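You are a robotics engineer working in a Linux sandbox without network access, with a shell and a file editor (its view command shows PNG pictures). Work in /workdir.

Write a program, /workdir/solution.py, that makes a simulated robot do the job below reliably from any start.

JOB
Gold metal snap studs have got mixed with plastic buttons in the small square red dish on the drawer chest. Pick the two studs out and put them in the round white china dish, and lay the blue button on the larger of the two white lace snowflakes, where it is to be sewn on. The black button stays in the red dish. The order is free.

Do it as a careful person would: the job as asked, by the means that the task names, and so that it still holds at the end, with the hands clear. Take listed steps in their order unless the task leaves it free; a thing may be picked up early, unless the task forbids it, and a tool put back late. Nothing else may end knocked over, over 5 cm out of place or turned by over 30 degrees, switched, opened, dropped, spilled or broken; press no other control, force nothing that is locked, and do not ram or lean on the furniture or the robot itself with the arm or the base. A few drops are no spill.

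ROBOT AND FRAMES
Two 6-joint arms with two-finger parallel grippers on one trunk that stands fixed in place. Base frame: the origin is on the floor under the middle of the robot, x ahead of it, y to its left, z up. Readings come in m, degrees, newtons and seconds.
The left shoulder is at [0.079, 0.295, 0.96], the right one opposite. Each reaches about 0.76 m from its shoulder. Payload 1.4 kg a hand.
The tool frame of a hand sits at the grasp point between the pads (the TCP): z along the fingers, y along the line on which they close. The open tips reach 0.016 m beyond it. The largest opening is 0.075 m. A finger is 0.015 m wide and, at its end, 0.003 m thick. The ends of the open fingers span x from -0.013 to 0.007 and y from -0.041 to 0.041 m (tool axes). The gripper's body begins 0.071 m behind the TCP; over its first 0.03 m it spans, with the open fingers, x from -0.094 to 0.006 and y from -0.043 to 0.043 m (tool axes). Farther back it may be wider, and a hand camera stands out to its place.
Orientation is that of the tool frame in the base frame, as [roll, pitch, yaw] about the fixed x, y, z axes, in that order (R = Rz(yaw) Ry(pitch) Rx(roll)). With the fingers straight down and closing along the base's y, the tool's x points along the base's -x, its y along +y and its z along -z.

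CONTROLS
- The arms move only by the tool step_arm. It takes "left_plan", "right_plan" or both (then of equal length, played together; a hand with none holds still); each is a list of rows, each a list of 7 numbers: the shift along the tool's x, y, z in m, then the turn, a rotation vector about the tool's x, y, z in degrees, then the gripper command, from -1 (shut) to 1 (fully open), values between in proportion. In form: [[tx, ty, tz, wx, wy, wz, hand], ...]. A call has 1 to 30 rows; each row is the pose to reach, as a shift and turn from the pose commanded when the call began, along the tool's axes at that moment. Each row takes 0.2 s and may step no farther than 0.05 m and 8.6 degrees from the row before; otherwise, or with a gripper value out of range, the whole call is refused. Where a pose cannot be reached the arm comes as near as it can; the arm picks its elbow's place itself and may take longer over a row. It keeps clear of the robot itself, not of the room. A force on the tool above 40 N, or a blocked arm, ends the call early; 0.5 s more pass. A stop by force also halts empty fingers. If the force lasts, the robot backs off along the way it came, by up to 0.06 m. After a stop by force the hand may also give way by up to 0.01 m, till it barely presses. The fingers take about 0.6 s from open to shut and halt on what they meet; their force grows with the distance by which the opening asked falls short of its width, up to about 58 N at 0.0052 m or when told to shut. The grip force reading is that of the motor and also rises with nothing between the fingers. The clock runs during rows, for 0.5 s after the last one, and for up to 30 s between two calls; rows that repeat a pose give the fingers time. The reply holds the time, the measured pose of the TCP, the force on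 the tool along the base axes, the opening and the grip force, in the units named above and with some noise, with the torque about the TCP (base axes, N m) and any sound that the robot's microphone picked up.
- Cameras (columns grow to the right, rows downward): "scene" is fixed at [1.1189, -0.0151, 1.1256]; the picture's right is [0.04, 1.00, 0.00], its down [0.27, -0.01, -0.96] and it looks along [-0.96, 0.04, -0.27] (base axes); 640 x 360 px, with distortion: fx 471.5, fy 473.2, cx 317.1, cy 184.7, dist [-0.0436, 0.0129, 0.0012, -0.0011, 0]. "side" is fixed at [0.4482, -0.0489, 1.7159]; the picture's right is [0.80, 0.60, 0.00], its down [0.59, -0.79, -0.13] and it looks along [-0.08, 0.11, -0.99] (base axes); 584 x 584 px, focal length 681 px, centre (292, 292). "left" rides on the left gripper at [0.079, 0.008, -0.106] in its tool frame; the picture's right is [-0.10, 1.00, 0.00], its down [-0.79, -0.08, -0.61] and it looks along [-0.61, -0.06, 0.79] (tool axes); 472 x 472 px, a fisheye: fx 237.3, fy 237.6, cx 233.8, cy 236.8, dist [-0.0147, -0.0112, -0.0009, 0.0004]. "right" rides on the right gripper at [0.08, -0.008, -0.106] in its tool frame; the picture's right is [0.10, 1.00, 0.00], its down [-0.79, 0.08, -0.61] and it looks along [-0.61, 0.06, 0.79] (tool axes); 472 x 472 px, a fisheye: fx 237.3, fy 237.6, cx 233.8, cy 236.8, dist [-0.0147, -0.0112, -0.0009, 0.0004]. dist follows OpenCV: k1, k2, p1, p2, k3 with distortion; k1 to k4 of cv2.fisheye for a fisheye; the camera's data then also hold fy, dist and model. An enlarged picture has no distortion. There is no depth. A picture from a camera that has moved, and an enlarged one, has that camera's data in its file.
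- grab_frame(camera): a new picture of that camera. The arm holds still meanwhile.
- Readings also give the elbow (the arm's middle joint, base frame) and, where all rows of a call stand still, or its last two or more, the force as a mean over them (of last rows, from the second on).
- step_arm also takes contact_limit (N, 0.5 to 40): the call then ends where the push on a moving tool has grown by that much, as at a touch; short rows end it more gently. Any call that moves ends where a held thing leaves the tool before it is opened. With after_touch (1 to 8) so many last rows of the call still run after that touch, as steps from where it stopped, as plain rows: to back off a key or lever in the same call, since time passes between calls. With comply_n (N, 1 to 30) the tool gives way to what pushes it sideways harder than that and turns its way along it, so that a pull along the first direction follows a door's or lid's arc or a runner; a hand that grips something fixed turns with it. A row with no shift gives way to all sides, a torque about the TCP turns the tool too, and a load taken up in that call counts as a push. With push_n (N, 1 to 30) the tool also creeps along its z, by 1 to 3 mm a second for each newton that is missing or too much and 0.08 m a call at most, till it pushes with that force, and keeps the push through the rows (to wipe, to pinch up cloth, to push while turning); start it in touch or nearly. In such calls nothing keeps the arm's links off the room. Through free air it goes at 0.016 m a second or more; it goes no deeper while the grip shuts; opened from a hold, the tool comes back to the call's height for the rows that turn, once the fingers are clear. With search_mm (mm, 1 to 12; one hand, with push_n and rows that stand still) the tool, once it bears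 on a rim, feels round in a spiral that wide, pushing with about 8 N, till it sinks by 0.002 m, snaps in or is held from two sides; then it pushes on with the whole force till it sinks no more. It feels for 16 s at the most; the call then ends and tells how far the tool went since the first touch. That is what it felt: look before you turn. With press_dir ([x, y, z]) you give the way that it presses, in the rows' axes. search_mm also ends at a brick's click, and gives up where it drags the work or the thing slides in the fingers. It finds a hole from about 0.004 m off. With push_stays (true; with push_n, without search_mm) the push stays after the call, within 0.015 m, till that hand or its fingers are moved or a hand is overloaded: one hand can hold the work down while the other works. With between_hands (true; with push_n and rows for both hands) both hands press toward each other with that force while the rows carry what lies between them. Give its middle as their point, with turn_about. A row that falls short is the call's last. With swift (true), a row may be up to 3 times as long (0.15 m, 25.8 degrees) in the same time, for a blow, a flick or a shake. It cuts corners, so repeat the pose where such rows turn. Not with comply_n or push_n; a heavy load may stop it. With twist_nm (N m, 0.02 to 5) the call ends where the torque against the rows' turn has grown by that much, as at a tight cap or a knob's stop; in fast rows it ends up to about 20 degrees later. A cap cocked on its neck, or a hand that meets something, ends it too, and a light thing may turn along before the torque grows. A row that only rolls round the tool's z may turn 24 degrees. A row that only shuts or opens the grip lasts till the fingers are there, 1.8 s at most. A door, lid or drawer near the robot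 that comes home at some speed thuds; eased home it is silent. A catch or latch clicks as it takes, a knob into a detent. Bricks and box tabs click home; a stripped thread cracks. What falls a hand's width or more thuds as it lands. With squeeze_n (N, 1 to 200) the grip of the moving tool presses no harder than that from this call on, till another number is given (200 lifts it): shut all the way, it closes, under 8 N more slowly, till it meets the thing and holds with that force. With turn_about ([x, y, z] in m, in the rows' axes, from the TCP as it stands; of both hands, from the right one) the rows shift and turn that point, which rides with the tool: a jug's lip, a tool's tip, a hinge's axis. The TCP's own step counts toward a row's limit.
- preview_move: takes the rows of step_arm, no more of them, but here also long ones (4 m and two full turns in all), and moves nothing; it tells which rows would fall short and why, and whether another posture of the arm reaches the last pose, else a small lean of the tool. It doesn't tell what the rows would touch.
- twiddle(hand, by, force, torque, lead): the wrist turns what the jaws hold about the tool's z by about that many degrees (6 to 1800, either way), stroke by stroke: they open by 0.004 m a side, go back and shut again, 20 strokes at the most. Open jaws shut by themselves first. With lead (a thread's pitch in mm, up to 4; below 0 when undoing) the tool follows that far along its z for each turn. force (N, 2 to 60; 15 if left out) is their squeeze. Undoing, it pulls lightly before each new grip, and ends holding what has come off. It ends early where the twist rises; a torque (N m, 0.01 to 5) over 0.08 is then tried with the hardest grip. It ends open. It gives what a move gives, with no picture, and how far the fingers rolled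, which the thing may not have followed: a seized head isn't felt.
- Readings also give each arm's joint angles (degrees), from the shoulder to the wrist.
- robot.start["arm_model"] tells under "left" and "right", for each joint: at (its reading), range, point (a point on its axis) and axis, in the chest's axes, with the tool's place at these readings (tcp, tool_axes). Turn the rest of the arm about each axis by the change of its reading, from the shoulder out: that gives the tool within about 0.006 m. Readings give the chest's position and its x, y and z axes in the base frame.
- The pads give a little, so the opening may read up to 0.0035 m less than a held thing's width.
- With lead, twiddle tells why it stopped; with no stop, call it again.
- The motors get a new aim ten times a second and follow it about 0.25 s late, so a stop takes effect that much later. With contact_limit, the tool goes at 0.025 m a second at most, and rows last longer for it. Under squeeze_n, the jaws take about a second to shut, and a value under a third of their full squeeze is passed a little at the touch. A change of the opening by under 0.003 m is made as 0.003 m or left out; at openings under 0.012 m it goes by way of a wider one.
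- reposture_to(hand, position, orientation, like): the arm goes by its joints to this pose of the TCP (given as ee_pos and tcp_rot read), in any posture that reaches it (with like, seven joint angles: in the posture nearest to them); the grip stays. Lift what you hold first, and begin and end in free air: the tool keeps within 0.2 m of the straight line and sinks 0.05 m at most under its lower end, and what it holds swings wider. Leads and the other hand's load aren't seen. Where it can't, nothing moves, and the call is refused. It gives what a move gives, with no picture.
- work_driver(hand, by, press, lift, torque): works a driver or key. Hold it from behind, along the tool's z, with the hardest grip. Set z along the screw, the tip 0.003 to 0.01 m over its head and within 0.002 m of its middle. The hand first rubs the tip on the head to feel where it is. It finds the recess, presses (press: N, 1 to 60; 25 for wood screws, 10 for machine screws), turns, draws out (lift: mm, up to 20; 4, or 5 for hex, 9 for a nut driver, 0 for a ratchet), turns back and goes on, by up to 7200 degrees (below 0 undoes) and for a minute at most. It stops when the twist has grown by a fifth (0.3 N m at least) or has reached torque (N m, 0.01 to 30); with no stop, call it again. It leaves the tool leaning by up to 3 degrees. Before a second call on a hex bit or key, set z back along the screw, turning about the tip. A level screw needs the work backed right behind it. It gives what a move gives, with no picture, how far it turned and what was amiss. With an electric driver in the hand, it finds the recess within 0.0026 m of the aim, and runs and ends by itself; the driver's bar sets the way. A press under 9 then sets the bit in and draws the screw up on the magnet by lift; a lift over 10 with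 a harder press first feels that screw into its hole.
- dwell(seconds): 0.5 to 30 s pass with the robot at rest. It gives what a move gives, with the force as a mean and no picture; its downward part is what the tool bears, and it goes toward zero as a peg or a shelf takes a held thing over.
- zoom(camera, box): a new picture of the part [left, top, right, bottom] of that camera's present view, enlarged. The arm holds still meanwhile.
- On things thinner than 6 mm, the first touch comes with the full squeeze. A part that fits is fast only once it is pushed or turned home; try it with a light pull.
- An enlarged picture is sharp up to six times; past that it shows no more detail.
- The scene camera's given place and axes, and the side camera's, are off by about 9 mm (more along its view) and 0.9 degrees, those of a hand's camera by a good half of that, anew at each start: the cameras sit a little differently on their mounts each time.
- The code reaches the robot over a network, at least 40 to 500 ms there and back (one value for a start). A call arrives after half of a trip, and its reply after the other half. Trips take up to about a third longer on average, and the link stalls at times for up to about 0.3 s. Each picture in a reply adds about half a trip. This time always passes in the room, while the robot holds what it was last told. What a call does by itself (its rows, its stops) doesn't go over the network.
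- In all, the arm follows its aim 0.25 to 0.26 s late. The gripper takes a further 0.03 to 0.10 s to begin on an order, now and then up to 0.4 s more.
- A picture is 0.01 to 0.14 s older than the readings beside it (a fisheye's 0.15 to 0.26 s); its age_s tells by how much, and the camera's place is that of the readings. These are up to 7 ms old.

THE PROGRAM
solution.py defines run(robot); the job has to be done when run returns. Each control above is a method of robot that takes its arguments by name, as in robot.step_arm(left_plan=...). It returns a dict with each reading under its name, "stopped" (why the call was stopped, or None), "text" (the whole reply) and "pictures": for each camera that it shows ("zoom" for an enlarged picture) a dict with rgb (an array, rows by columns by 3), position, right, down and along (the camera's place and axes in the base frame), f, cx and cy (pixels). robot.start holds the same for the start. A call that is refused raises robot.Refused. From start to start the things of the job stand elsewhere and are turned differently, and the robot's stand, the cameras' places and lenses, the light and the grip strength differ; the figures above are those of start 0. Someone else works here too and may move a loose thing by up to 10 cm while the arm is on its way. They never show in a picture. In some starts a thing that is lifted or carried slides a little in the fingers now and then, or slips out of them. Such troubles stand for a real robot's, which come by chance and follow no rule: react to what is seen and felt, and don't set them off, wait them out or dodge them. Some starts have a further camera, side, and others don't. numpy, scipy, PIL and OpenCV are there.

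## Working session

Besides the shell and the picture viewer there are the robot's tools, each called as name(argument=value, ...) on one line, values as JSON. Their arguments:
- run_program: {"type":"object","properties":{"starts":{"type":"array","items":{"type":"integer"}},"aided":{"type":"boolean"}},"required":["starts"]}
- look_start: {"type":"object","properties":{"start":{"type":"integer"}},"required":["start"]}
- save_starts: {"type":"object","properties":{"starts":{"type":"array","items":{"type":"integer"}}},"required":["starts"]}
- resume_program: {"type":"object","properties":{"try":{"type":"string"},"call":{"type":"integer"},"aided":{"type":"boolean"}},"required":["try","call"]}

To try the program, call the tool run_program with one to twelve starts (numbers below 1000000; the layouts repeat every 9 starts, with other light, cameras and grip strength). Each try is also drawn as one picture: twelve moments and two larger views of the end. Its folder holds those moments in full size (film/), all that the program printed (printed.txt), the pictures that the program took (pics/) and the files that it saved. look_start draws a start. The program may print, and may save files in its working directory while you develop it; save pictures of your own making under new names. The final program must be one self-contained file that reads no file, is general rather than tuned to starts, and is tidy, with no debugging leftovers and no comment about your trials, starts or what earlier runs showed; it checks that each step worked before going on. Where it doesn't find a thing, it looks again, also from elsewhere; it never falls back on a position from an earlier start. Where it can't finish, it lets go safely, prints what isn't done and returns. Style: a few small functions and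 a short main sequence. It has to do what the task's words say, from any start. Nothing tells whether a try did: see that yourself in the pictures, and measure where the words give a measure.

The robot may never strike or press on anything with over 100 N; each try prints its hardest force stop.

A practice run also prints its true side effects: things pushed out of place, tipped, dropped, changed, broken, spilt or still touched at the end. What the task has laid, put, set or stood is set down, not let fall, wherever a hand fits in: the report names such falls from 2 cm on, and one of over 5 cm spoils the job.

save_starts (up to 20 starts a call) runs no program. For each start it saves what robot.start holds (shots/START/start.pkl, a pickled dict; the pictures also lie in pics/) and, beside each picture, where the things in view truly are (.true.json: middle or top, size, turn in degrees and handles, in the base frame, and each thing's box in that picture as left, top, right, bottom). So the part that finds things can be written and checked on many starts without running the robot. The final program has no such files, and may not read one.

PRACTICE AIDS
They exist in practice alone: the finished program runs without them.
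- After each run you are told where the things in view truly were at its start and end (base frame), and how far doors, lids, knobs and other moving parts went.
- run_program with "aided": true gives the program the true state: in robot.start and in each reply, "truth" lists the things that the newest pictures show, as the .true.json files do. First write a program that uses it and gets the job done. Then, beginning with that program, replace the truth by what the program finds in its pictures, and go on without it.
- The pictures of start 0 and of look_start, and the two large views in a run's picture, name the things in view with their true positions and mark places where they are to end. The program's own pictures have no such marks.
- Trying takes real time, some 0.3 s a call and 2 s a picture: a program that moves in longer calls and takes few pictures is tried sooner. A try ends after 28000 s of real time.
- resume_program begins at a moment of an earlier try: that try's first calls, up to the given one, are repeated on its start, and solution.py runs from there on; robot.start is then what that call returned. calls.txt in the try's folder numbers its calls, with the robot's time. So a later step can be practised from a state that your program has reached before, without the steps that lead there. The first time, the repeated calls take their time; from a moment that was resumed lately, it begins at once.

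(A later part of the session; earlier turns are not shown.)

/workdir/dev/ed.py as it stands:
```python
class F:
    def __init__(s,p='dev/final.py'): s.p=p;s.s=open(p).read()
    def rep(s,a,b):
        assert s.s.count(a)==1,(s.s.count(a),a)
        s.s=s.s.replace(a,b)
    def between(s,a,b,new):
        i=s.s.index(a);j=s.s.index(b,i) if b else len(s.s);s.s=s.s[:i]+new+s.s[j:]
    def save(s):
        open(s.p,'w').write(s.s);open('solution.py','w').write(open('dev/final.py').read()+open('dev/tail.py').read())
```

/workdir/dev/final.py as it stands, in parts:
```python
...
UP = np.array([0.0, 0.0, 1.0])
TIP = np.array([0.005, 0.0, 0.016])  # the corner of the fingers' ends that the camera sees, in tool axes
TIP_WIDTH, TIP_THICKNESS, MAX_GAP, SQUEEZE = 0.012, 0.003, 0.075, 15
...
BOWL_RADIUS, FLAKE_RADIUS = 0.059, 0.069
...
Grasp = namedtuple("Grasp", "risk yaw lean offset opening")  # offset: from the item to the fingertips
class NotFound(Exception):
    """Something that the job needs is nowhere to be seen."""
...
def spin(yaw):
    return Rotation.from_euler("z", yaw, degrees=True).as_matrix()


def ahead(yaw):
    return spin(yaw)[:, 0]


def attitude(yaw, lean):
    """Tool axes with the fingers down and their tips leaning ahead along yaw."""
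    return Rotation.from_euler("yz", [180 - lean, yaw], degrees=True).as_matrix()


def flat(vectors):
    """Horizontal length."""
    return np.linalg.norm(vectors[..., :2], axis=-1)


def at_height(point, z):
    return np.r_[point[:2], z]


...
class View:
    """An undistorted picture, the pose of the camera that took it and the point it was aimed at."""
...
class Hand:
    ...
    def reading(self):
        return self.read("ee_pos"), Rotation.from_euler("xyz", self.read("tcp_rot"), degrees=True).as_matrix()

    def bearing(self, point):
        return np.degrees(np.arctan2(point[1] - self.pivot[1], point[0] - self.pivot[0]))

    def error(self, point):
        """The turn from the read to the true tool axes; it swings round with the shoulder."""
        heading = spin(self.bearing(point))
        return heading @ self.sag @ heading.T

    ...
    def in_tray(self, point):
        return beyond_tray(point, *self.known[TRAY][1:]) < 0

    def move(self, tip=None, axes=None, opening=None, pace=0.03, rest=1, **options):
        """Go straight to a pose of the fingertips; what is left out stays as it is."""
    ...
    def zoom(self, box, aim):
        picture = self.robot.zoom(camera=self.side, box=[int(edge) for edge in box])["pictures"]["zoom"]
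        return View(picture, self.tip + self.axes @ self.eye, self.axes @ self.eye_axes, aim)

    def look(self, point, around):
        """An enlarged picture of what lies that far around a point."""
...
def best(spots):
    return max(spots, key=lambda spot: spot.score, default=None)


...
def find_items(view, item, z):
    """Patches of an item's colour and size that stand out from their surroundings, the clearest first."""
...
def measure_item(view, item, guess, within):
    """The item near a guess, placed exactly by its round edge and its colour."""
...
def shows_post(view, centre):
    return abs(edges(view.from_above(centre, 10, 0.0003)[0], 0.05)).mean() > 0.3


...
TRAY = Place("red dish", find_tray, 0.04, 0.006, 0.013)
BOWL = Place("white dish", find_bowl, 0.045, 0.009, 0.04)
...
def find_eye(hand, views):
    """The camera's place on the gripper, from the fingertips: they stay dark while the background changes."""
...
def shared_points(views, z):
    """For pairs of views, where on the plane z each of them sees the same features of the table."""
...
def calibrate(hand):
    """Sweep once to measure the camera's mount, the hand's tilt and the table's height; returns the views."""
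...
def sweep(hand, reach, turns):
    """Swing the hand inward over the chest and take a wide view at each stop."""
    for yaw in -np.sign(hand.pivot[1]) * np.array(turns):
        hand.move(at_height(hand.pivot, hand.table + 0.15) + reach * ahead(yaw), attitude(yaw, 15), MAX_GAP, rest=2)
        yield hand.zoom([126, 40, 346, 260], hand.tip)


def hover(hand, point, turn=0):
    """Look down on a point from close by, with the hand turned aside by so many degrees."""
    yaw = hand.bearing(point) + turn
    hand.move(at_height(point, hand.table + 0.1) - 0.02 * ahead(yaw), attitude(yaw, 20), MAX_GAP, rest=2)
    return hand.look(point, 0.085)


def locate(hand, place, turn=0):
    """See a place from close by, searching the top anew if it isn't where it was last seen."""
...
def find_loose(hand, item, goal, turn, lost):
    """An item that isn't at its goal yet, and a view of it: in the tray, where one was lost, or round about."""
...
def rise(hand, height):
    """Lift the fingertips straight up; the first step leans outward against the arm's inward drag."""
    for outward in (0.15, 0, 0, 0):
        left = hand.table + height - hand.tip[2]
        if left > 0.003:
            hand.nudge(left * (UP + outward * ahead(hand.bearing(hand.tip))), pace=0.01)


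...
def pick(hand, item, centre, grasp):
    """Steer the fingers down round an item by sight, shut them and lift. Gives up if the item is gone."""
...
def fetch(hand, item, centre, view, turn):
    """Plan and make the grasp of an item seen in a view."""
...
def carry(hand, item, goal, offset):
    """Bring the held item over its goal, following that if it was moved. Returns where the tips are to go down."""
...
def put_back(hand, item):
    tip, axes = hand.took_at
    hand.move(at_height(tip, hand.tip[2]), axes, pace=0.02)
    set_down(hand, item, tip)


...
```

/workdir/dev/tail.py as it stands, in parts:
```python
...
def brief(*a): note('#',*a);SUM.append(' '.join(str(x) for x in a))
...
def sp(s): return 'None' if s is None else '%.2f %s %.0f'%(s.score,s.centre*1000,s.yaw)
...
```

View /workdir/dev/a.png

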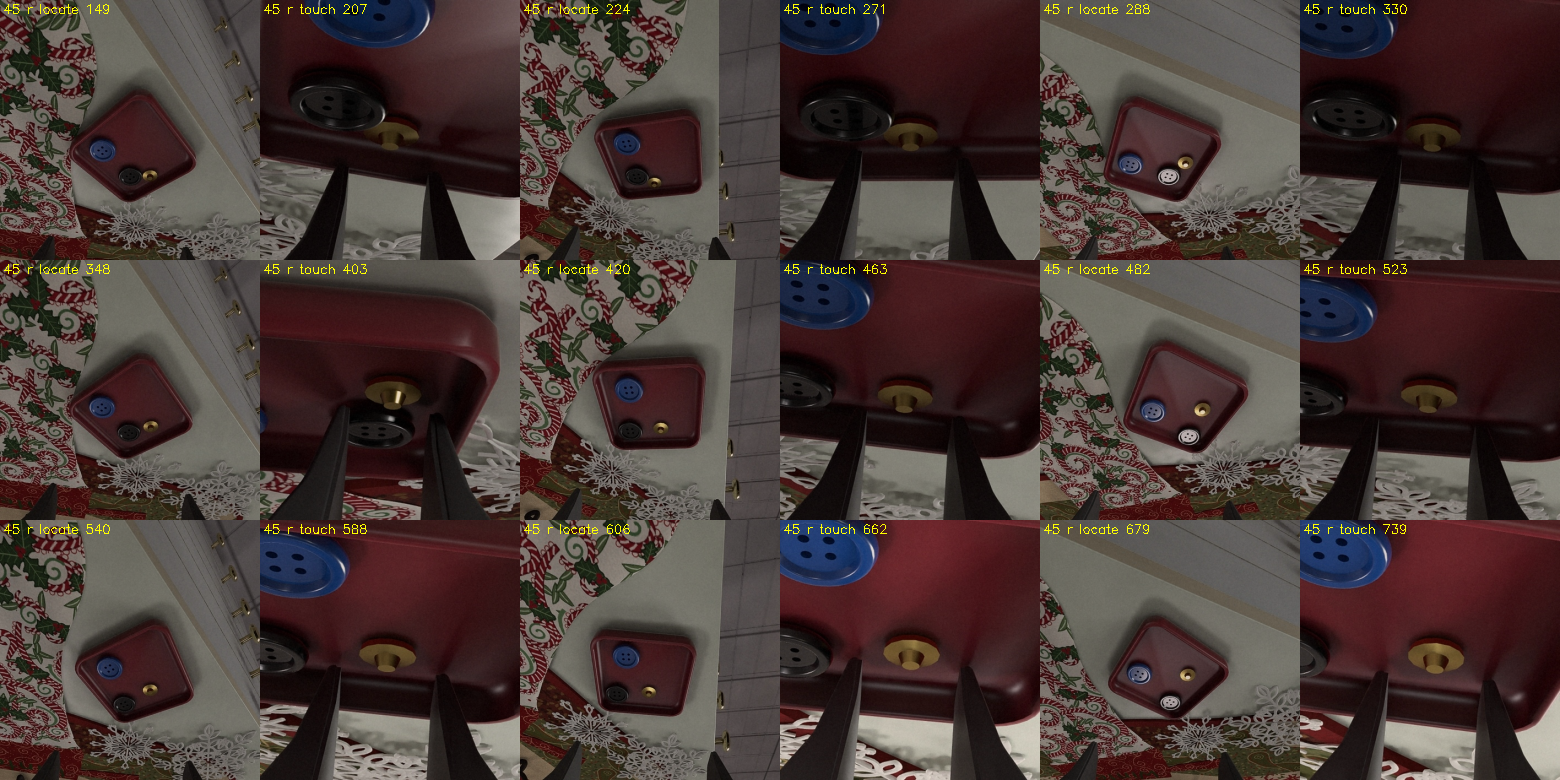

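```bash
cd /workdir; cat > dev/t18.py <<'E'
import sys,pickle,glob;sys.path.insert(0,'dev')
from final import *
np.set_printoptions(suppress=True,precision=1,linewidth=200)
rows=[]
for d in sorted(glob.glob('runs/0*')):
    if d<'runs/007': continue
    try: L=pickle.load(open(d+'/log.pkl','rb'))
    except Exception: continue
    for side in ('right','left'):
        T=[l for l in L if l['tag']=='touch' and l['side']==side and l['pose'][0][2]<0.779]
        out=[]
        for l in T:
            p,R=l['pose'];Z=spin(np.degrees(np.arctan2(*(p-l['pivot'])[1::-1])));E=Z@l['sag']@Z.T
            dz=(R[:,2]-E.T@R[:,2])[2]
            out.append((np.degrees(np.arccos(-R[2,2])),flat(p-l['pivot'])*1000,p[2]*1000,dz*1000))
        if len(out)>=2:
            o=np.array(out);rows.append(o-o.mean(0))
            if np.ptp(o[:,0])>10: print(d,side,Rotation.from_matrix(l['sag']).as_rotvec(degrees=True),' '.join('%.0f:%.1f>%.1f'%(a,z-700,z-700+.17*q) for a,r,z,q in sorted(out)[::max(1,len(out)//6)]))
X=np.vstack(rows)
for cols in ([3],[1],[1,3],[0,1,3]):
    r=least_squares(lambda k:X[:,cols]@k+X[:,2],np.zeros(len(cols)),loss='soft_l1');print(cols,np.round(r.x,3).tolist(),r.cost,np.median(abs(r.fun)))
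print(np.median(abs(X[:,2])))
s=pickle.load(open(glob.glob('shots/*/start.pkl')[0],'rb'));m=s['arm_model']['right']
np.set_printoptions(precision=3);print(np.array(m['point'])-m['tcp']);print(np.array(m['axis']))
E
python dev/t18.py
```

```text
runs/008_start27 right [ 1.2  3.7 -3.1] 9:68.3>66.3 13:69.6>66.8 19:71.3>67.6 20:73.8>69.9
runs/010_start1 right [-1.   2.7  0.5] 1:65.0>64.7 1:65.3>65.2 2:64.7>64.5 4:66.1>65.7 8:66.0>65.1 19:67.6>65.7 31:67.1>64.1
runs/010_start2 right [-2.   3.1  5.6] 0:64.6>64.3 2:64.6>64.2 4:65.1>64.2 5:65.3>65.3 9:65.5>63.6 18:66.8>63.1 30:69.4>63.6
runs/010_start4 right [-0.1  0.4  1.7] 1:64.6>64.6 1:64.5>64.5 2:63.9>63.9 4:64.3>64.2 8:64.4>64.3 19:64.9>64.6 30:65.1>64.6
runs/010_start7 right [ 0.5  4.2 -0.2] 0:65.8>65.3 1:68.4>68.1 2:74.0>73.7 4:66.5>65.5 5:75.6>74.2 8:77.5>75.5 18:70.0>66.1
runs/011_start7 right [0. 0. 0.] 1:66.0>66.0 2:65.6>65.6 3:65.7>65.7 4:66.1>66.1 4:65.7>65.7 8:66.7>66.7 8:66.9>66.9 15:68.7>68.7
runs/012_start1 right [-1.   2.9  0.5] 2:65.1>64.6 5:65.9>65.1 5:65.7>64.7 9:65.7>64.5 9:65.9>64.6 16:67.0>65.0 17:66.6>64.0
runs/012_start4 right [-0.2  0.3  1.7] 1:64.9>64.8 3:64.0>63.9 5:64.8>64.7 5:64.2>64.2 10:64.2>64.1 10:64.7>64.6 15:64.4>64.2 16:64.4>64.2
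runs/012_start7 right [ 0.5  4.1 -0.2] 2:66.0>65.1 3:66.4>65.2 5:67.5>66.4 5:67.0>65.6 9:68.1>65.9 9:68.0>65.9 15:69.5>68.0 16:69.5>66.1
runs/013_start35 left [-1.9  1.9 -0.8] 2:63.2>62.7 18:71.2>71.2
runs/014_start37 left [ 0.7 -2.1 -0.4] 2:60.1>60.1 2:62.5>62.6 25:64.0>64.8
runs/014_start39 right [-0.4  1.5  1.4] 2:61.9>61.7 3:64.5>64.1 4:65.4>65.4 5:64.6>64.1 31:66.4>65.2
runs/014_start39 left [ 1.3 -4.5 -2. ] 3:62.8>63.0 13:63.6>63.9
runs/014_start40 left [-0.2 -1.8  0.9] 14:64.4>65.1 24:65.8>67.3
runs/014_start43 right [ 0.4  4.2 -0. ] 2:67.0>66.2 2:62.5>61.7 4:66.7>65.3 31:71.6>68.3
runs/014_start45 right [ 1.5  4.2 -1.7] 4:68.1>67.0 5:66.5>64.8 27:73.5>69.0 28:75.2>70.5 29:75.7>72.5 31:74.2>67.8 31:76.4>72.3 32:75.2>71.1 33:75.1>69.8 34:77.2>71.7
[3] [0.096] 140.01619200315952 0.453802857881497
[1] [-0.052] 111.27184529578608 0.4991934957319054
[1, 3] [-0.051, 0.084] 100.67739985145899 0.4706436745659194
[0, 1, 3] [-0.047, -0.042, 0.054] 97.45801748414932 0.45485116983390106
0.4557302406363988
[[-0.254 -0.185 -0.069]
 [-0.237 -0.175 -0.028]
 [-0.237 -0.175 -0.028]
 [-0.171 -0.133  0.224]
 [ 0.043  0.     0.241]
 [ 0.076  0.021  0.167]
 [ 0.043  0.     0.131]]
[[ 0.     0.     1.   ]
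 [-0.53   0.848  0.   ]
 [ 0.     0.     0.   ]
 [-0.53   0.848  0.   ]
 [-0.53   0.848  0.   ]
 [-0.848 -0.53  -0.005]
 [ 0.007 -0.001 -1.   ]]
```

```bash
cd /workdir; cat > dev/t19.py <<'E'
import sys,pickle,glob;sys.path.insert(0,'dev')
from final import *
from load import *
from multiprocessing import Pool
np.set_printoptions(suppress=True,precision=1,linewidth=200)
def work(a):
    d,side=a
    L=pickle.load(open(d+'/log.pkl','rb'))
    C=[l for l in L if l['tag']=='calibrate' and l['side']==side][::2][:4]
    T=[l for l in L if l['tag']=='touch' and l['side']==side]
    if len(C)<4 or not T: return None
    last=T[0];views=[]
    for l in C:
        v=View.__new__(View);v.__dict__.update(l['view']);v.rgb=cv2.imdecode(np.frombuffer(v.rgb,'u1'),1);v.place=l['pose'][0]+l['pose'][1]@last['eye'];views.append(v)
    pairs=shared_points(views,0.76);out=[]
    bear=lambda p:np.degrees(np.arctan2(*(p-last['pivot'])[1::-1]))
    for Lv in (0,.12,.18,.25):
        tips=[l['pose'][0]-Lv*l['pose'][1][:,2] for l in C]
        def seen_at(i, points, x):
            tilt = Rotation.from_rotvec(spin(bear(tips[i])) @ (x[1:4] + x[4 + 3 * i:7 + 3 * i])).as_matrix()
            place, rays = tips[i] + tilt @ (views[i].place - tips[i]), (points - views[i].place) @ tilt.T
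            return (place + rays * (x[0] - place[2]) / rays[:, 2:])[:, :2].ravel() / (views[0].place[2] - x[0])
        def misfit(x): return np.concatenate([seen_at(i, a, x) - seen_at(j, b, x) for i, a, j, b in pairs] + [x[4:]]) / 0.002
        x = least_squares(misfit, np.r_[0.76, np.zeros(15)], loss="soft_l1", x_scale=0.01).x
        out.append(np.r_[x[0]*1000,np.degrees(x[1:4])])
    return d,side,np.array(out)
if __name__=='__main__':
    R=[r for r in Pool(4).map(work,[(d,s) for d in sorted(glob.glob('runs/01[34]*')) for s in('right','left')]) if r]
    for d,s,o in R: print(d[-7:],s[0],o[:,0],o[0,1:],o[2,1:])
    Z=np.array([o[:,0] for _,_,o in R]);print(Z.mean(0),Z.std(0))
E
OMP_NUM_THREADS=1 python dev/t19.py
```

```text
start27 r [747.  751.9 754.6 757.8] [ 1.2  3.9 -3.3] [ 1.2  3.9 -2.9]
start27 l [757.6 758.9 759.4 760. ] [-1.   0.7  1.2] [-0.9  0.7  0.7]
start32 r [747.6 752.9 755.7 759. ] [-1.   4.3  2. ] [-1.   4.5  1.8]
start32 l [765.2 762.7 761.5 760.2] [ 1.6 -2.4 -2.3] [ 1.6 -2.7 -2.1]
start33 r [747.  750.8 752.8 755.3] [ 1.1  2.7 -3. ] [ 1.   2.9 -2.6]
start33 l [756.  756.3 756.5 756.7] [-0.1 -0.2 -1.7] [-0.  -0.3 -2.3]
start34 r [748.1 753.3 755.8 758.6] [ 0.6  4.8 -0.2] [0.5 4.9 0.3]
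start34 l [757.8 758.5 758.8 759.3] [ 1.2 -0.2 -0.6] [ 1.3 -0.2 -0.5]
start35 r [748.3 752.7 755.  757.6] [ 1.   3.8 -2.9] [ 0.9  3.8 -2.6]
start35 l [755.5 759.5 761.6 764.1] [-2.   2.1 -0.7] [-1.8  2.2 -2.3]
start36 r [749.5 754.4 757.  760. ] [ 1.8  4.1 -1.4] [ 1.8  4.1 -0.7]
start36 l [758.2 760.8 762.3 764.2] [-0.7  1.3  1.7] [-0.7  1.6  1.6]
start37 r [754.  756.5 757.9 759.4] [-1.1  1.7 -0.1] [-1.2  1.7 -0.2]
start37 l [763.2 762.2 761.9 761.6] [ 0.7 -2.1 -0.5] [ 0.7 -2.  -0.5]
start38 r [751.7 754.6 756.  757.6] [-2.1  2.7  4.8] [-2.2  2.9  4.6]
start38 l [755.5 757.8 759.1 760.5] [ 5.1  1.3 -6.1] [ 5.1  1.3 -4.6]
start39 r [755.5 757.4 758.5 759.7] [-0.4  1.5  1.5] [-0.5  1.7  1.6]
start39 l [768.  764.3 762.7 760.9] [ 1.3 -4.5 -2. ] [ 1.3 -4.4 -1.9]
start40 r [755.4 755.7 755.9 756.2] [-0.   0.1  2.1] [-0.2  0.3  2.5]
start40 l [761.8 760.7 760.3 759.9] [-0.2 -1.7  0.9] [-0.2 -1.8  0.4]
start43 r [746.8 751.2 753.2 755.4] [ 0.4  4.4 -0.1] [0.2 4.3 0.3]
start43 l [758.1 759.4 760.  760.8] [ 0.8  0.1 -1.2] [ 0.8  0.  -1.4]
start45 r [747.7 752.6 755.2 758.5] [ 1.5  4.6 -1.7] [ 1.4  4.5 -1.1]
start45 l [759.4 761.8 762.9 764.1] [-1.4  1.2  1.2] [-1.3  1.2  0.6]
[754.8 757.  758.1 759.5] [6.1 3.9 3.  2.4]
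```

```bash
cd /workdir; cp dev/final.py dev/final_v11.py; cat > dev/e1.py <<'E'
import sys;sys.path.insert(0,'dev')
from ed import F
f=F()
f.rep('''TIP_WIDTH, TIP_THICKNESS, MAX_GAP''','''WRIST = np.array([0.005, 0.0, -0.19])  # the point about which the hand sags
TIP_WIDTH, TIP_THICKNESS, MAX_GAP''')
f.rep('''    @property
    def tip(self):
        tcp, axes = self.reading()
        return tcp + axes @ TIP
''','''    def lever(self, point, axes):
        """The way from the read TCP to the true fingertips, for these read tool axes."""
        return axes @ WRIST + self.error(point) @ axes @ (TIP - WRIST)

    @property
    def tip(self):
        return self.reading()[0] + self.lever(*self.reading())
''')
f.rep("shift = now.T @ (tip - then @ TIP - tcp)","shift = now.T @ (tip - self.lever(tip, then) - tcp)")
f.rep('''"""Fingertip, tool axes and Jacobian at these joint angles."""''','''"""Fingertips, read tool axes and Jacobian at these joint angles."""''')
f.rep('''        tool = turn @ np.transpose(self.model["tool_axes"])
        tip = turn @ self.model["tcp"] + shift + tool @ TIP
''','''        tcp, tool = turn @ self.model["tcp"] + shift, turn @ np.transpose(self.model["tool_axes"])
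        tip = tcp + self.lever(tcp, tool)
''')
f.between('def calibrate','# ---------------------------------------------------------------- looking about','''def calibrate(hand):
    """Sweep once to measure the camera's mount, the hand's sag and the table's height; returns the views."""
    for reach in (0.43, 0.47):
        views, fingers, tips, axes = zip(*[(view, hand.zoom([134, 110, 334, 310], hand.tip), hand.tip, hand.axes)
                                           for view in sweep(hand, reach, (8, 20, 32, 44))])
        hand.eye = find_eye(hand, fingers)
        for view, tip, tool in zip(views, tips, axes):
            view.place = tip + tool @ hand.eye
        pairs, wrists = shared_points(views, hand.table), tips + axes @ (WRIST - TIP)
        if pairs:
            break
    else:
        raise NotFound("the chest's top is not to be found")

    def seen_at(i, points, x):  # x: table height, common sag, and a little play for each view
        tilt = Rotation.from_rotvec(spin(hand.bearing(tips[i])) @ (x[1:4] + x[4 + 3 * i:7 + 3 * i])).as_matrix()
        place, rays = wrists[i] + tilt @ (views[i].place - wrists[i]), (points - views[i].place) @ tilt.T
        return (place + rays * (x[0] - place[2]) / rays[:, 2:])[:, :2].ravel() / (views[0].place[2] - x[0])

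    def misfit(x):
        return np.concatenate([seen_at(i, a, x) - seen_at(j, b, x) for i, a, j, b in pairs] + [x[4:]]) / 0.002

    x = least_squares(misfit, np.r_[hand.table, np.zeros(3 + 3 * len(views))], loss="soft_l1", x_scale=0.01).x
    hand.table, hand.sag = x[0], Rotation.from_rotvec(x[1:4]).as_matrix()
    for view, tip, wrist in zip(views, tips, wrists):
        view.place, view.axes = wrist + hand.error(tip) @ (view.place - wrist), hand.error(tip) @ view.axes
    return views


''')
f.between('def find_loose','# ---------------------------------------------------------------- picking and placing','''def find_loose(hand, item, goal, turn, trail):
    """An item that isn't at its goal yet, and a view of it. The trail is where items were handled or lost."""
    def loose(view, z):
        return [measure_item(view, item, spot.centre, 0.004) for spot in find_items(view, item, z)
                if flat(spot.centre - view.aim) < 0.1 and flat(spot.centre - hand.known[goal].centre) > goal.radius]

    def weighed(spot):  # likelier near the trail, but less so just where a grasp has already failed
        away = flat(np.array([start, *trail]) - spot.centre)
        return spot._replace(score=spot.score - 4 * away.min() - 0.2 * (away < 0.006).sum())

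    view = locate(hand, TRAY, turn)
    spot = best(spot for spot in loose(view, hand.table + TRAY.floor) if hand.in_tray(spot.centre))
    if spot:
        return spot.centre, view
    start, finds = hand.known[TRAY].centre, []
    way = np.linspace(start, hand.known[goal].centre, 4)[1:]
    for point in (*trail[-1:], *way, *(start + 0.08 * ahead(yaw) for yaw in (-50, 0, 50, 110))):
        finds += map(weighed, loose(hover(hand, point, turn), hand.table + CLOTH))
        if finds and best(finds).score > 1.2:
            break
    if finds and best(finds).score > 0.5:
        return best(finds).centre, hover(hand, best(finds).centre, turn)
    return None


''')
f.rep("BOWL_RADIUS, FLAKE_RADIUS = 0.059, 0.069","BOWL_RADIUS, FLAKE_RADIUS = 0.059, 0.069\nCLOTH = 0.003  # height of what lies flat on the chest")
f.rep('''        spot = measure_item(hand.look(centre, 0.03), item, centre, within)
        if spot.score >= 1:
            centre, within = spot.centre, 0.01
        return centre + grasp.offset if spot.score >= 1 or hand.tip[2] < centre[2] + 0.012 else None
''','''        view = hand.look(centre, 0.03)
        spot = measure_item(view, item, centre, within)
        if spot.score < 1:  # it may be hidden by the fingers, or lie tilted so that it isn't round
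            if hand.tip[2] < centre[2] + 0.012:
                return centre + grasp.offset
            spot = best(spot for spot in find_items(view, item, centre[2]) if flat(spot.centre - centre) < within)
        if spot is None:
            return None
        centre, within = spot.centre, 0.01
        return centre + grasp.offset
''')
f.rep("centre = at_height(centre, min(hand.tip[2], hand.table + TRAY.floor + 0.004) + item.edge)","centre = at_height(centre, hand.tip[2] + item.edge)")
f.between('def carry','def set_down','''def carry(hand, item, goal, offset):
    """Bring the held item over its goal, following that if it was moved. Returns where the tips are to go down."""
    seen = False
    for _ in range(12):
        spot = hand.known[goal]
        yaw = hand.bearing(spot.centre)
        target = at_height(spot.centre, hand.table + goal.floor) + offset - 0.004 * ahead(yaw)
        if not hand.holds or flat(target - hand.tip) < 0.01:
            return target if hand.holds and seen else None
        part = 1 / np.ceil(flat(target - hand.tip) / 0.06)
        stop = hand.tip + part * (target - hand.tip)
        hanging = max(0, 2 * item.radius - 0.002 - hand.gap)  # an item that has swivelled hangs lower
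        height = max(TRAY.rim, goal.rim * (flat(stop - spot.centre) < 0.1)) + 0.013 + hanging
        rise(hand, height)
        turn = Rotation.from_matrix(attitude(yaw, 10) @ hand.axes.T).as_rotvec()
        hand.move(at_height(stop, hand.table + height), Rotation.from_rotvec(part * turn).as_matrix() @ hand.axes,
                  pace=0.02)
        now = goal.find(hand.look(spot.centre, 0.12), hand.table)
        seen = flat(now.centre - spot.centre) < (0.13 if now.score >= 1 else 0.015 if part == 1 else 0)
        if seen:
            hand.known[goal] = now
    return None


''')
f.rep('''    lost = []
''','''    trail = []
''')
f.rep('''turn, lost)
        if found:
''','''turn, trail)
        if found:
            trail.append(found[0])
''')
f.rep("lost.append(hand.tip)","trail.append(hand.tip)")
f.save()
E
python dev/e1.py; cat > dev/exp3.py <<'E'

# ---- grasps on the cloth
def deliver(hand,item,count,goal):
    if hand.side=='left': raise NotFound('skip')
    rng=np.random.default_rng(int(hand.lens['f']*100))
    locate(hand,BOWL);locate(hand,TRAY)
    home=at_height(hand.known[TRAY].centre+[0.025,-0.09,0],hand.table+CLOTH)
    trials=[(l,b) for l,b in[(1.5,3),(4,2),(8,0.5),(4,0.5)]*4]
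    trail=[]
    for n in range(24):
        if not trials: break
        view=hover(hand,home)
        spot=best(measure_item(view,item,s.centre,0.004) for s in find_items(view,item,home[2]) if flat(s.centre-home)<0.05 and not hand.in_tray(s.centre))
        if spot is None or spot.score<1.4 or not shows_post(view,spot.centre) or flat(spot.centre-home)>0.025:
            found=(spot.centre,view) if spot and spot.score>0.6 else find_loose(hand,item,goal,0,trail)
            if not found: break
            brief('\n   plan',sp(spot));trail.append(found[0]);fetch(hand,item,*found,0)
        else:
            lean,bite=trials.pop(0);aside=rng.choice([-40,0,40]);yaw=hand.bearing(home)+aside;brief('\n  lean',lean,'bite',bite,'yaw',aside)
            pick(hand,item,spot.centre+item.edge*UP,Grasp(0,yaw,lean,spin(yaw)@[-bite/1000,0,-item.edge],0.022))
        if hand.took_at:
            R=hand.took_at[1];brief('lean%.1f roll%.1f'%(np.degrees(np.arcsin(-R[2,0])),np.degrees(np.arcsin(R[2,1]))))
        if hand.holds:
            hand.took_at=home,hand.took_at[1]
            put_back(hand,item);SUM.pop();SUM.pop()
        rise(hand,BOWL.rim+0.02)
    return True
_survey=survey
def survey(hand):
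    if hand.side=='right': _survey(hand)
E
cat dev/final.py dev/tail.py dev/exp3.py > solution.py; python -c "import solution"
```

```text
(no output)
```

run_program(starts=[37,38,40,43], aided=true)

```text
start 37: the program ran to its end; ended at 1137 s after 1220 calls; force stops 0; side effects: none; picture: runs/015_start37/film.png
truly, at the start (base frame, m): snap stud middle [0.432, 0.028, 0.767], turned -90.0 degrees; bead dish middle [0.46, -0.198, 0.78], turned 158.0 degrees; snap stud middle [0.432, -0.008, 0.767], turned -90.0 degrees; button middle [0.468, -0.008, 0.767], turned -90.0 degrees; large lace snowflake middle [0.47, 0.191, 0.763], turned -78.0 degrees; stud dish middle [0.45, 0.01, 0.767], turned -90.0 degrees; button middle [0.468, 0.028, 0.766], turned -90.0 degrees; christmas stocking middle [0.55, -0.061, 0.762], its own corners [[0.562, 0.169, 0.763], [0.431, -0.216, 0.762], [0.731, -0.004, 0.763], [0.643, 0.124, 0.764]], 100% lying open; small lace snowflake middle [0.516, 0.096, 0.763], turned -85.0 degrees; top chest drawer middle [0.568, 0.03, 0.684], slid to 0.0 (shut 0.0, open 0.344); lace bowl middle [0.68, -0.191, 0.778], turned -78.0 degrees
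truly, at the end (base frame, m): snap stud middle [0.481, -0.078, 0.764], turned -87.0 degrees; bead dish middle [0.461, -0.188, 0.78], turned 155.0 degrees; snap stud middle [0.418, -0.049, 0.762], turned -4.0 degrees; button middle [0.469, 0.0, 0.766], turned -87.0 degrees; large lace snowflake middle [0.47, 0.191, 0.763], turned -78.0 degrees; small lace snowflake middle [0.516, 0.096, 0.763], turned -85.0 degrees; button middle [0.467, 0.035, 0.766], turned -85.0 degrees; lace house middle [0.574, -0.493, 0.813], turned -57.0 degrees; stud dish middle [0.452, 0.017, 0.766], turned -88.0 degrees; table runner middle [0.493, -0.555, 0.746], its own corners [[0.04, -0.378, 0.746], [0.04, -0.74, 0.746], [0.946, -0.74, 0.746], [0.946, -0.362, 0.746]], 100% lying open; christmas stocking middle [0.552, -0.057, 0.763], its own corners [[0.562, 0.169, 0.763], [0.432, -0.205, 0.762], [0.731, -0.005, 0.763], [0.642, 0.124, 0.764]], 100% lying open; lace card middle [0.698, -0.464, 0.819], turned -90.0 degrees; lace bowl middle [0.68, -0.191, 0.778], turned -78.0 degrees
truly, parts that move: top chest drawer slides from 0 (shut) to 344 (open) mm: 0 at the start, 0 to 0 on the way, 0 at the end; second chest drawer slides from 0 (shut) to 344 (open) mm: 0 at the start, 0 to 0 on the way, 0 at the end; third chest drawer slides from 0 (shut) to 344 (open) mm: 0 at the start, 0 to 0 on the way, 0 at the end; fourth chest drawer slides from 0 (shut) to 344 (open) mm: 0 at the start, 0 to 0 on the way, 0 at the end
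Not done: moving the blue button to the large snowflake (skip).

start 38: the program ran to its end; ended at 1073 s after 1021 calls; force stops 0; side effects: none; picture: runs/015_start38/film.png
truly, at the start (base frame, m): snap stud middle [0.382, 0.028, 0.767], turned -90.0 degrees; bead dish middle [0.408, -0.201, 0.78], turned 67.0 degrees; snap stud middle [0.382, -0.008, 0.767], turned -90.0 degrees; button middle [0.418, -0.008, 0.767], turned -90.0 degrees; large lace snowflake middle [0.42, 0.191, 0.763], turned -78.0 degrees; button middle [0.418, 0.028, 0.766], turned -90.0 degrees; stud dish middle [0.4, 0.01, 0.767], turned -90.0 degrees; small lace snowflake middle [0.466, 0.095, 0.763], turned -85.0 degrees; christmas stocking middle [0.5, -0.061, 0.762], its own corners [[0.512, 0.169, 0.763], [0.381, -0.214, 0.763], [0.681, -0.004, 0.763], [0.593, 0.124, 0.764]], 100% lying open; top chest drawer middle [0.518, 0.03, 0.684], slid to 0.0 (shut 0.0, open 0.344); lace bowl middle [0.63, -0.191, 0.778], turned -78.0 degrees; tumbler ruler middle [0.683, 0.151, 0.859], turned -62.0 degrees; quilted placemat middle [0.63, 0.127, 0.761], its own corners [[0.422, 0.275, 0.762], [0.564, -0.104, 0.762], [0.849, -0.018, 0.762], [0.694, 0.36, 0.762]], 100% lying open; wrought easel middle [0.697, 0.154, 0.887], turned -62.0 degrees
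truly, at the end (base frame, m): snap stud middle [0.43, -0.079, 0.764], turned 131.0 degrees; bead dish middle [0.409, -0.195, 0.78], turned 67.0 degrees; snap stud middle [0.378, -0.003, 0.767], turned -90.0 degrees; button middle [0.414, -0.003, 0.766], turned -90.0 degrees; large lace snowflake middle [0.42, 0.191, 0.763], turned -78.0 degrees; small lace snowflake middle [0.466, 0.096, 0.763], turned -85.0 degrees; lace house middle [0.524, -0.493, 0.813], turned -57.0 degrees; button middle [0.414, 0.033, 0.766], turned -89.0 degrees; stud dish middle [0.396, 0.015, 0.766], turned -90.0 degrees; table runner middle [0.443, -0.555, 0.746], its own corners [[-0.01, -0.377, 0.746], [-0.01, -0.74, 0.746], [0.896, -0.74, 0.746], [0.896, -0.362, 0.746]], 100% lying open; christmas stocking middle [0.5, -0.058, 0.763], its own corners [[0.512, 0.169, 0.763], [0.382, -0.208, 0.763], [0.68, -0.004, 0.763], [0.591, 0.123, 0.764]], 100% lying open; lace card middle [0.648, -0.464, 0.819], turned -90.0 degrees; lace bowl middle [0.63, -0.191, 0.778], turned -78.0 degrees; tumbler ruler middle [0.683, 0.151, 0.859], turned -62.0 degrees; quilted placemat middle [0.63, 0.127, 0.761], its own corners [[0.422, 0.275, 0.762], [0.564, -0.104, 0.762], [0.849, -0.018, 0.762], [0.694, 0.36, 0.762]], 100% lying open; wrought easel middle [0.697, 0.154, 0.887], turned -62.0 degrees
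truly, parts that move: top chest drawer slides from 0 (shut) to 344 (open) mm: 0 at the start, 0 to 0 on the way, 0 at the end; second chest drawer slides from 0 (shut) to 344 (open) mm: 0 at the start, 0 to 0 on the way, 0 at the end; third chest drawer slides from 0 (shut) to 344 (open) mm: 0 at the start, 0 to 0 on the way, 0 at the end; fourth chest drawer slides from 0 (shut) to 344 (open) mm: -0 at the start, -0 to -0 on the way, -0 at the end
Not done: moving the blue button to the large snowflake (skip).

start 40: the program ran to its end; ended at 1300 s after 1144 calls; force stops 0; side effects: none; picture: runs/015_start40/film.png
truly, at the start (base frame, m): snap stud middle [0.432, -0.022, 0.767], turned -90.0 degrees; bead dish middle [0.473, -0.259, 0.78], turned -176.0 degrees; snap stud middle [0.432, -0.058, 0.767], turned -90.0 degrees; button middle [0.468, -0.058, 0.767], turned -90.0 degrees; large lace snowflake middle [0.47, 0.141, 0.763], turned -78.0 degrees; stud dish middle [0.45, -0.04, 0.767], turned -90.0 degrees; button middle [0.468, -0.022, 0.766], turned -90.0 degrees; small lace snowflake middle [0.516, 0.045, 0.763], turned -85.0 degrees; christmas stocking middle [0.55, -0.111, 0.762], its own corners [[0.562, 0.119, 0.763], [0.431, -0.265, 0.763], [0.731, -0.054, 0.763], [0.643, 0.074, 0.764]], 100% lying open; lace bowl middle [0.68, -0.241, 0.778], turned -78.0 degrees; top chest drawer middle [0.568, -0.02, 0.684], slid to 0.0 (shut 0.0, open 0.344); lace house middle [0.574, -0.543, 0.813], turned -57.0 degrees
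truly, at the end (base frame, m): snap stud middle [0.43, -0.019, 0.766], turned -89.0 degrees; bead dish middle [0.475, -0.245, 0.78], turned -180.0 degrees; snap stud middle [0.471, -0.168, 0.764], turned 105.0 degrees; button middle [0.465, -0.055, 0.766], turned -89.0 degrees; large lace snowflake middle [0.47, 0.141, 0.763], turned -78.0 degrees; stud dish middle [0.448, -0.037, 0.766], turned -89.0 degrees; button middle [0.465, -0.018, 0.766], turned -89.0 degrees; christmas stocking middle [0.551, -0.108, 0.764], its own corners [[0.563, 0.119, 0.763], [0.432, -0.246, 0.763], [0.726, -0.056, 0.763], [0.633, 0.068, 0.769]], 100% lying open; small lace snowflake middle [0.516, 0.045, 0.763], turned -85.0 degrees; lace house middle [0.574, -0.543, 0.813], turned -57.0 degrees; table runner middle [0.493, -0.605, 0.746], its own corners [[0.04, -0.428, 0.746], [0.04, -0.79, 0.746], [0.946, -0.79, 0.746], [0.946, -0.412, 0.746]], 100% lying open; lace bowl middle [0.68, -0.241, 0.778], turned -78.0 degrees
truly, parts that move: top chest drawer slides from 0 (shut) to 344 (open) mm: 0 at the start, 0 to 0 on the way, 0 at the end; second chest drawer slides from 0 (shut) to 344 (open) mm: 0 at the start, 0 to 0 on the way, 0 at the end; third chest drawer slides from 0 (shut) to 344 (open) mm: 0 at the start, 0 to 0 on the way, 0 at the end; fourth chest drawer slides from 0 (shut) to 344 (open) mm: 0 at the start, 0 to 0 on the way, 0 at the end
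Not done: moving the blue button to the large snowflake (skip).

start 43: the program ran to its end; ended at 1207 s after 1064 calls; force stops 0; side effects: snap stud was let fall 5 cm into its place; picture: runs/015_start43/film.png
truly, at the start (base frame, m): snap stud middle [0.382, -0.022, 0.767], turned -90.0 degrees; bead dish middle [0.412, -0.277, 0.779], turned 5.0 degrees; snap stud middle [0.382, -0.058, 0.767], turned -90.0 degrees; button middle [0.418, -0.058, 0.767], turned -90.0 degrees; large lace snowflake middle [0.42, 0.141, 0.763], turned -78.0 degrees; small lace snowflake middle [0.466, 0.045, 0.763], turned -85.0 degrees; button middle [0.418, -0.022, 0.766], turned -90.0 degrees; stud dish middle [0.4, -0.04, 0.767], turned -90.0 degrees; christmas stocking middle [0.5, -0.111, 0.762], its own corners [[0.512, 0.119, 0.763], [0.382, -0.266, 0.761], [0.681, -0.054, 0.763], [0.593, 0.074, 0.764]], 100% lying open; lace bowl middle [0.63, -0.241, 0.778], turned -78.0 degrees; tumbler ruler middle [0.683, 0.101, 0.859], turned -62.0 degrees; top chest drawer middle [0.518, -0.02, 0.684], slid to 0.0 (shut 0.0, open 0.344); quilted placemat middle [0.63, 0.077, 0.761], its own corners [[0.422, 0.225, 0.762], [0.564, -0.154, 0.762], [0.849, -0.068, 0.762], [0.694, 0.31, 0.762]], 100% lying open; wrought easel middle [0.697, 0.104, 0.887], turned -62.0 degrees; lace house middle [0.524, -0.543, 0.813], turned -57.0 degrees; lace card middle [0.648, -0.514, 0.819], turned -90.0 degrees
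truly, at the end (base frame, m): snap stud middle [0.422, -0.079, 0.765], turned -11.0 degrees; bead dish middle [0.412, -0.247, 0.779], turned 13.0 degrees; snap stud middle [0.434, -0.108, 0.764], turned 141.0 degrees; button middle [0.421, -0.042, 0.766], turned -84.0 degrees; large lace snowflake middle [0.42, 0.141, 0.763], turned -78.0 degrees; christmas stocking middle [0.486, -0.111, 0.768], its own corners [[0.523, 0.099, 0.763], [0.382, -0.232, 0.761], [0.645, -0.073, 0.763], [0.542, 0.04, 0.776]], 87% lying open; stud dish middle [0.403, -0.026, 0.766], turned -84.0 degrees; lace house middle [0.524, -0.543, 0.813], turned -57.0 degrees; small lace snowflake middle [0.466, 0.046, 0.763], turned -85.0 degrees; button middle [0.417, -0.007, 0.766], turned -83.0 degrees; lace bowl middle [0.63, -0.241, 0.778], turned -78.0 degrees; lace card middle [0.648, -0.514, 0.819], turned -90.0 degrees; table runner middle [0.443, -0.605, 0.746], its own corners [[-0.01, -0.427, 0.746], [-0.01, -0.79, 0.746], [0.896, -0.79, 0.746], [0.896, -0.412, 0.746]], 100% lying open; tumbler ruler middle [0.683, 0.101, 0.859], turned -62.0 degrees
truly, parts that move: top chest drawer slides from 0 (shut) to 344 (open) mm: 0 at the start, 0 to 0 on the way, 0 at the end; second chest drawer slides from 0 (shut) to 344 (open) mm: 0 at the start, 0 to 0 on the way, 0 at the end; third chest drawer slides from 0 (shut) to 344 (open) mm: 0 at the start, 0 to 0 on the way, 0 at the end; fourth chest drawer slides from 0 (shut) to 344 (open) mm: 0 at the start, 0 to 0 on the way, 0 at the end
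Not done: moving the blue button to the large snowflake (skip).
```

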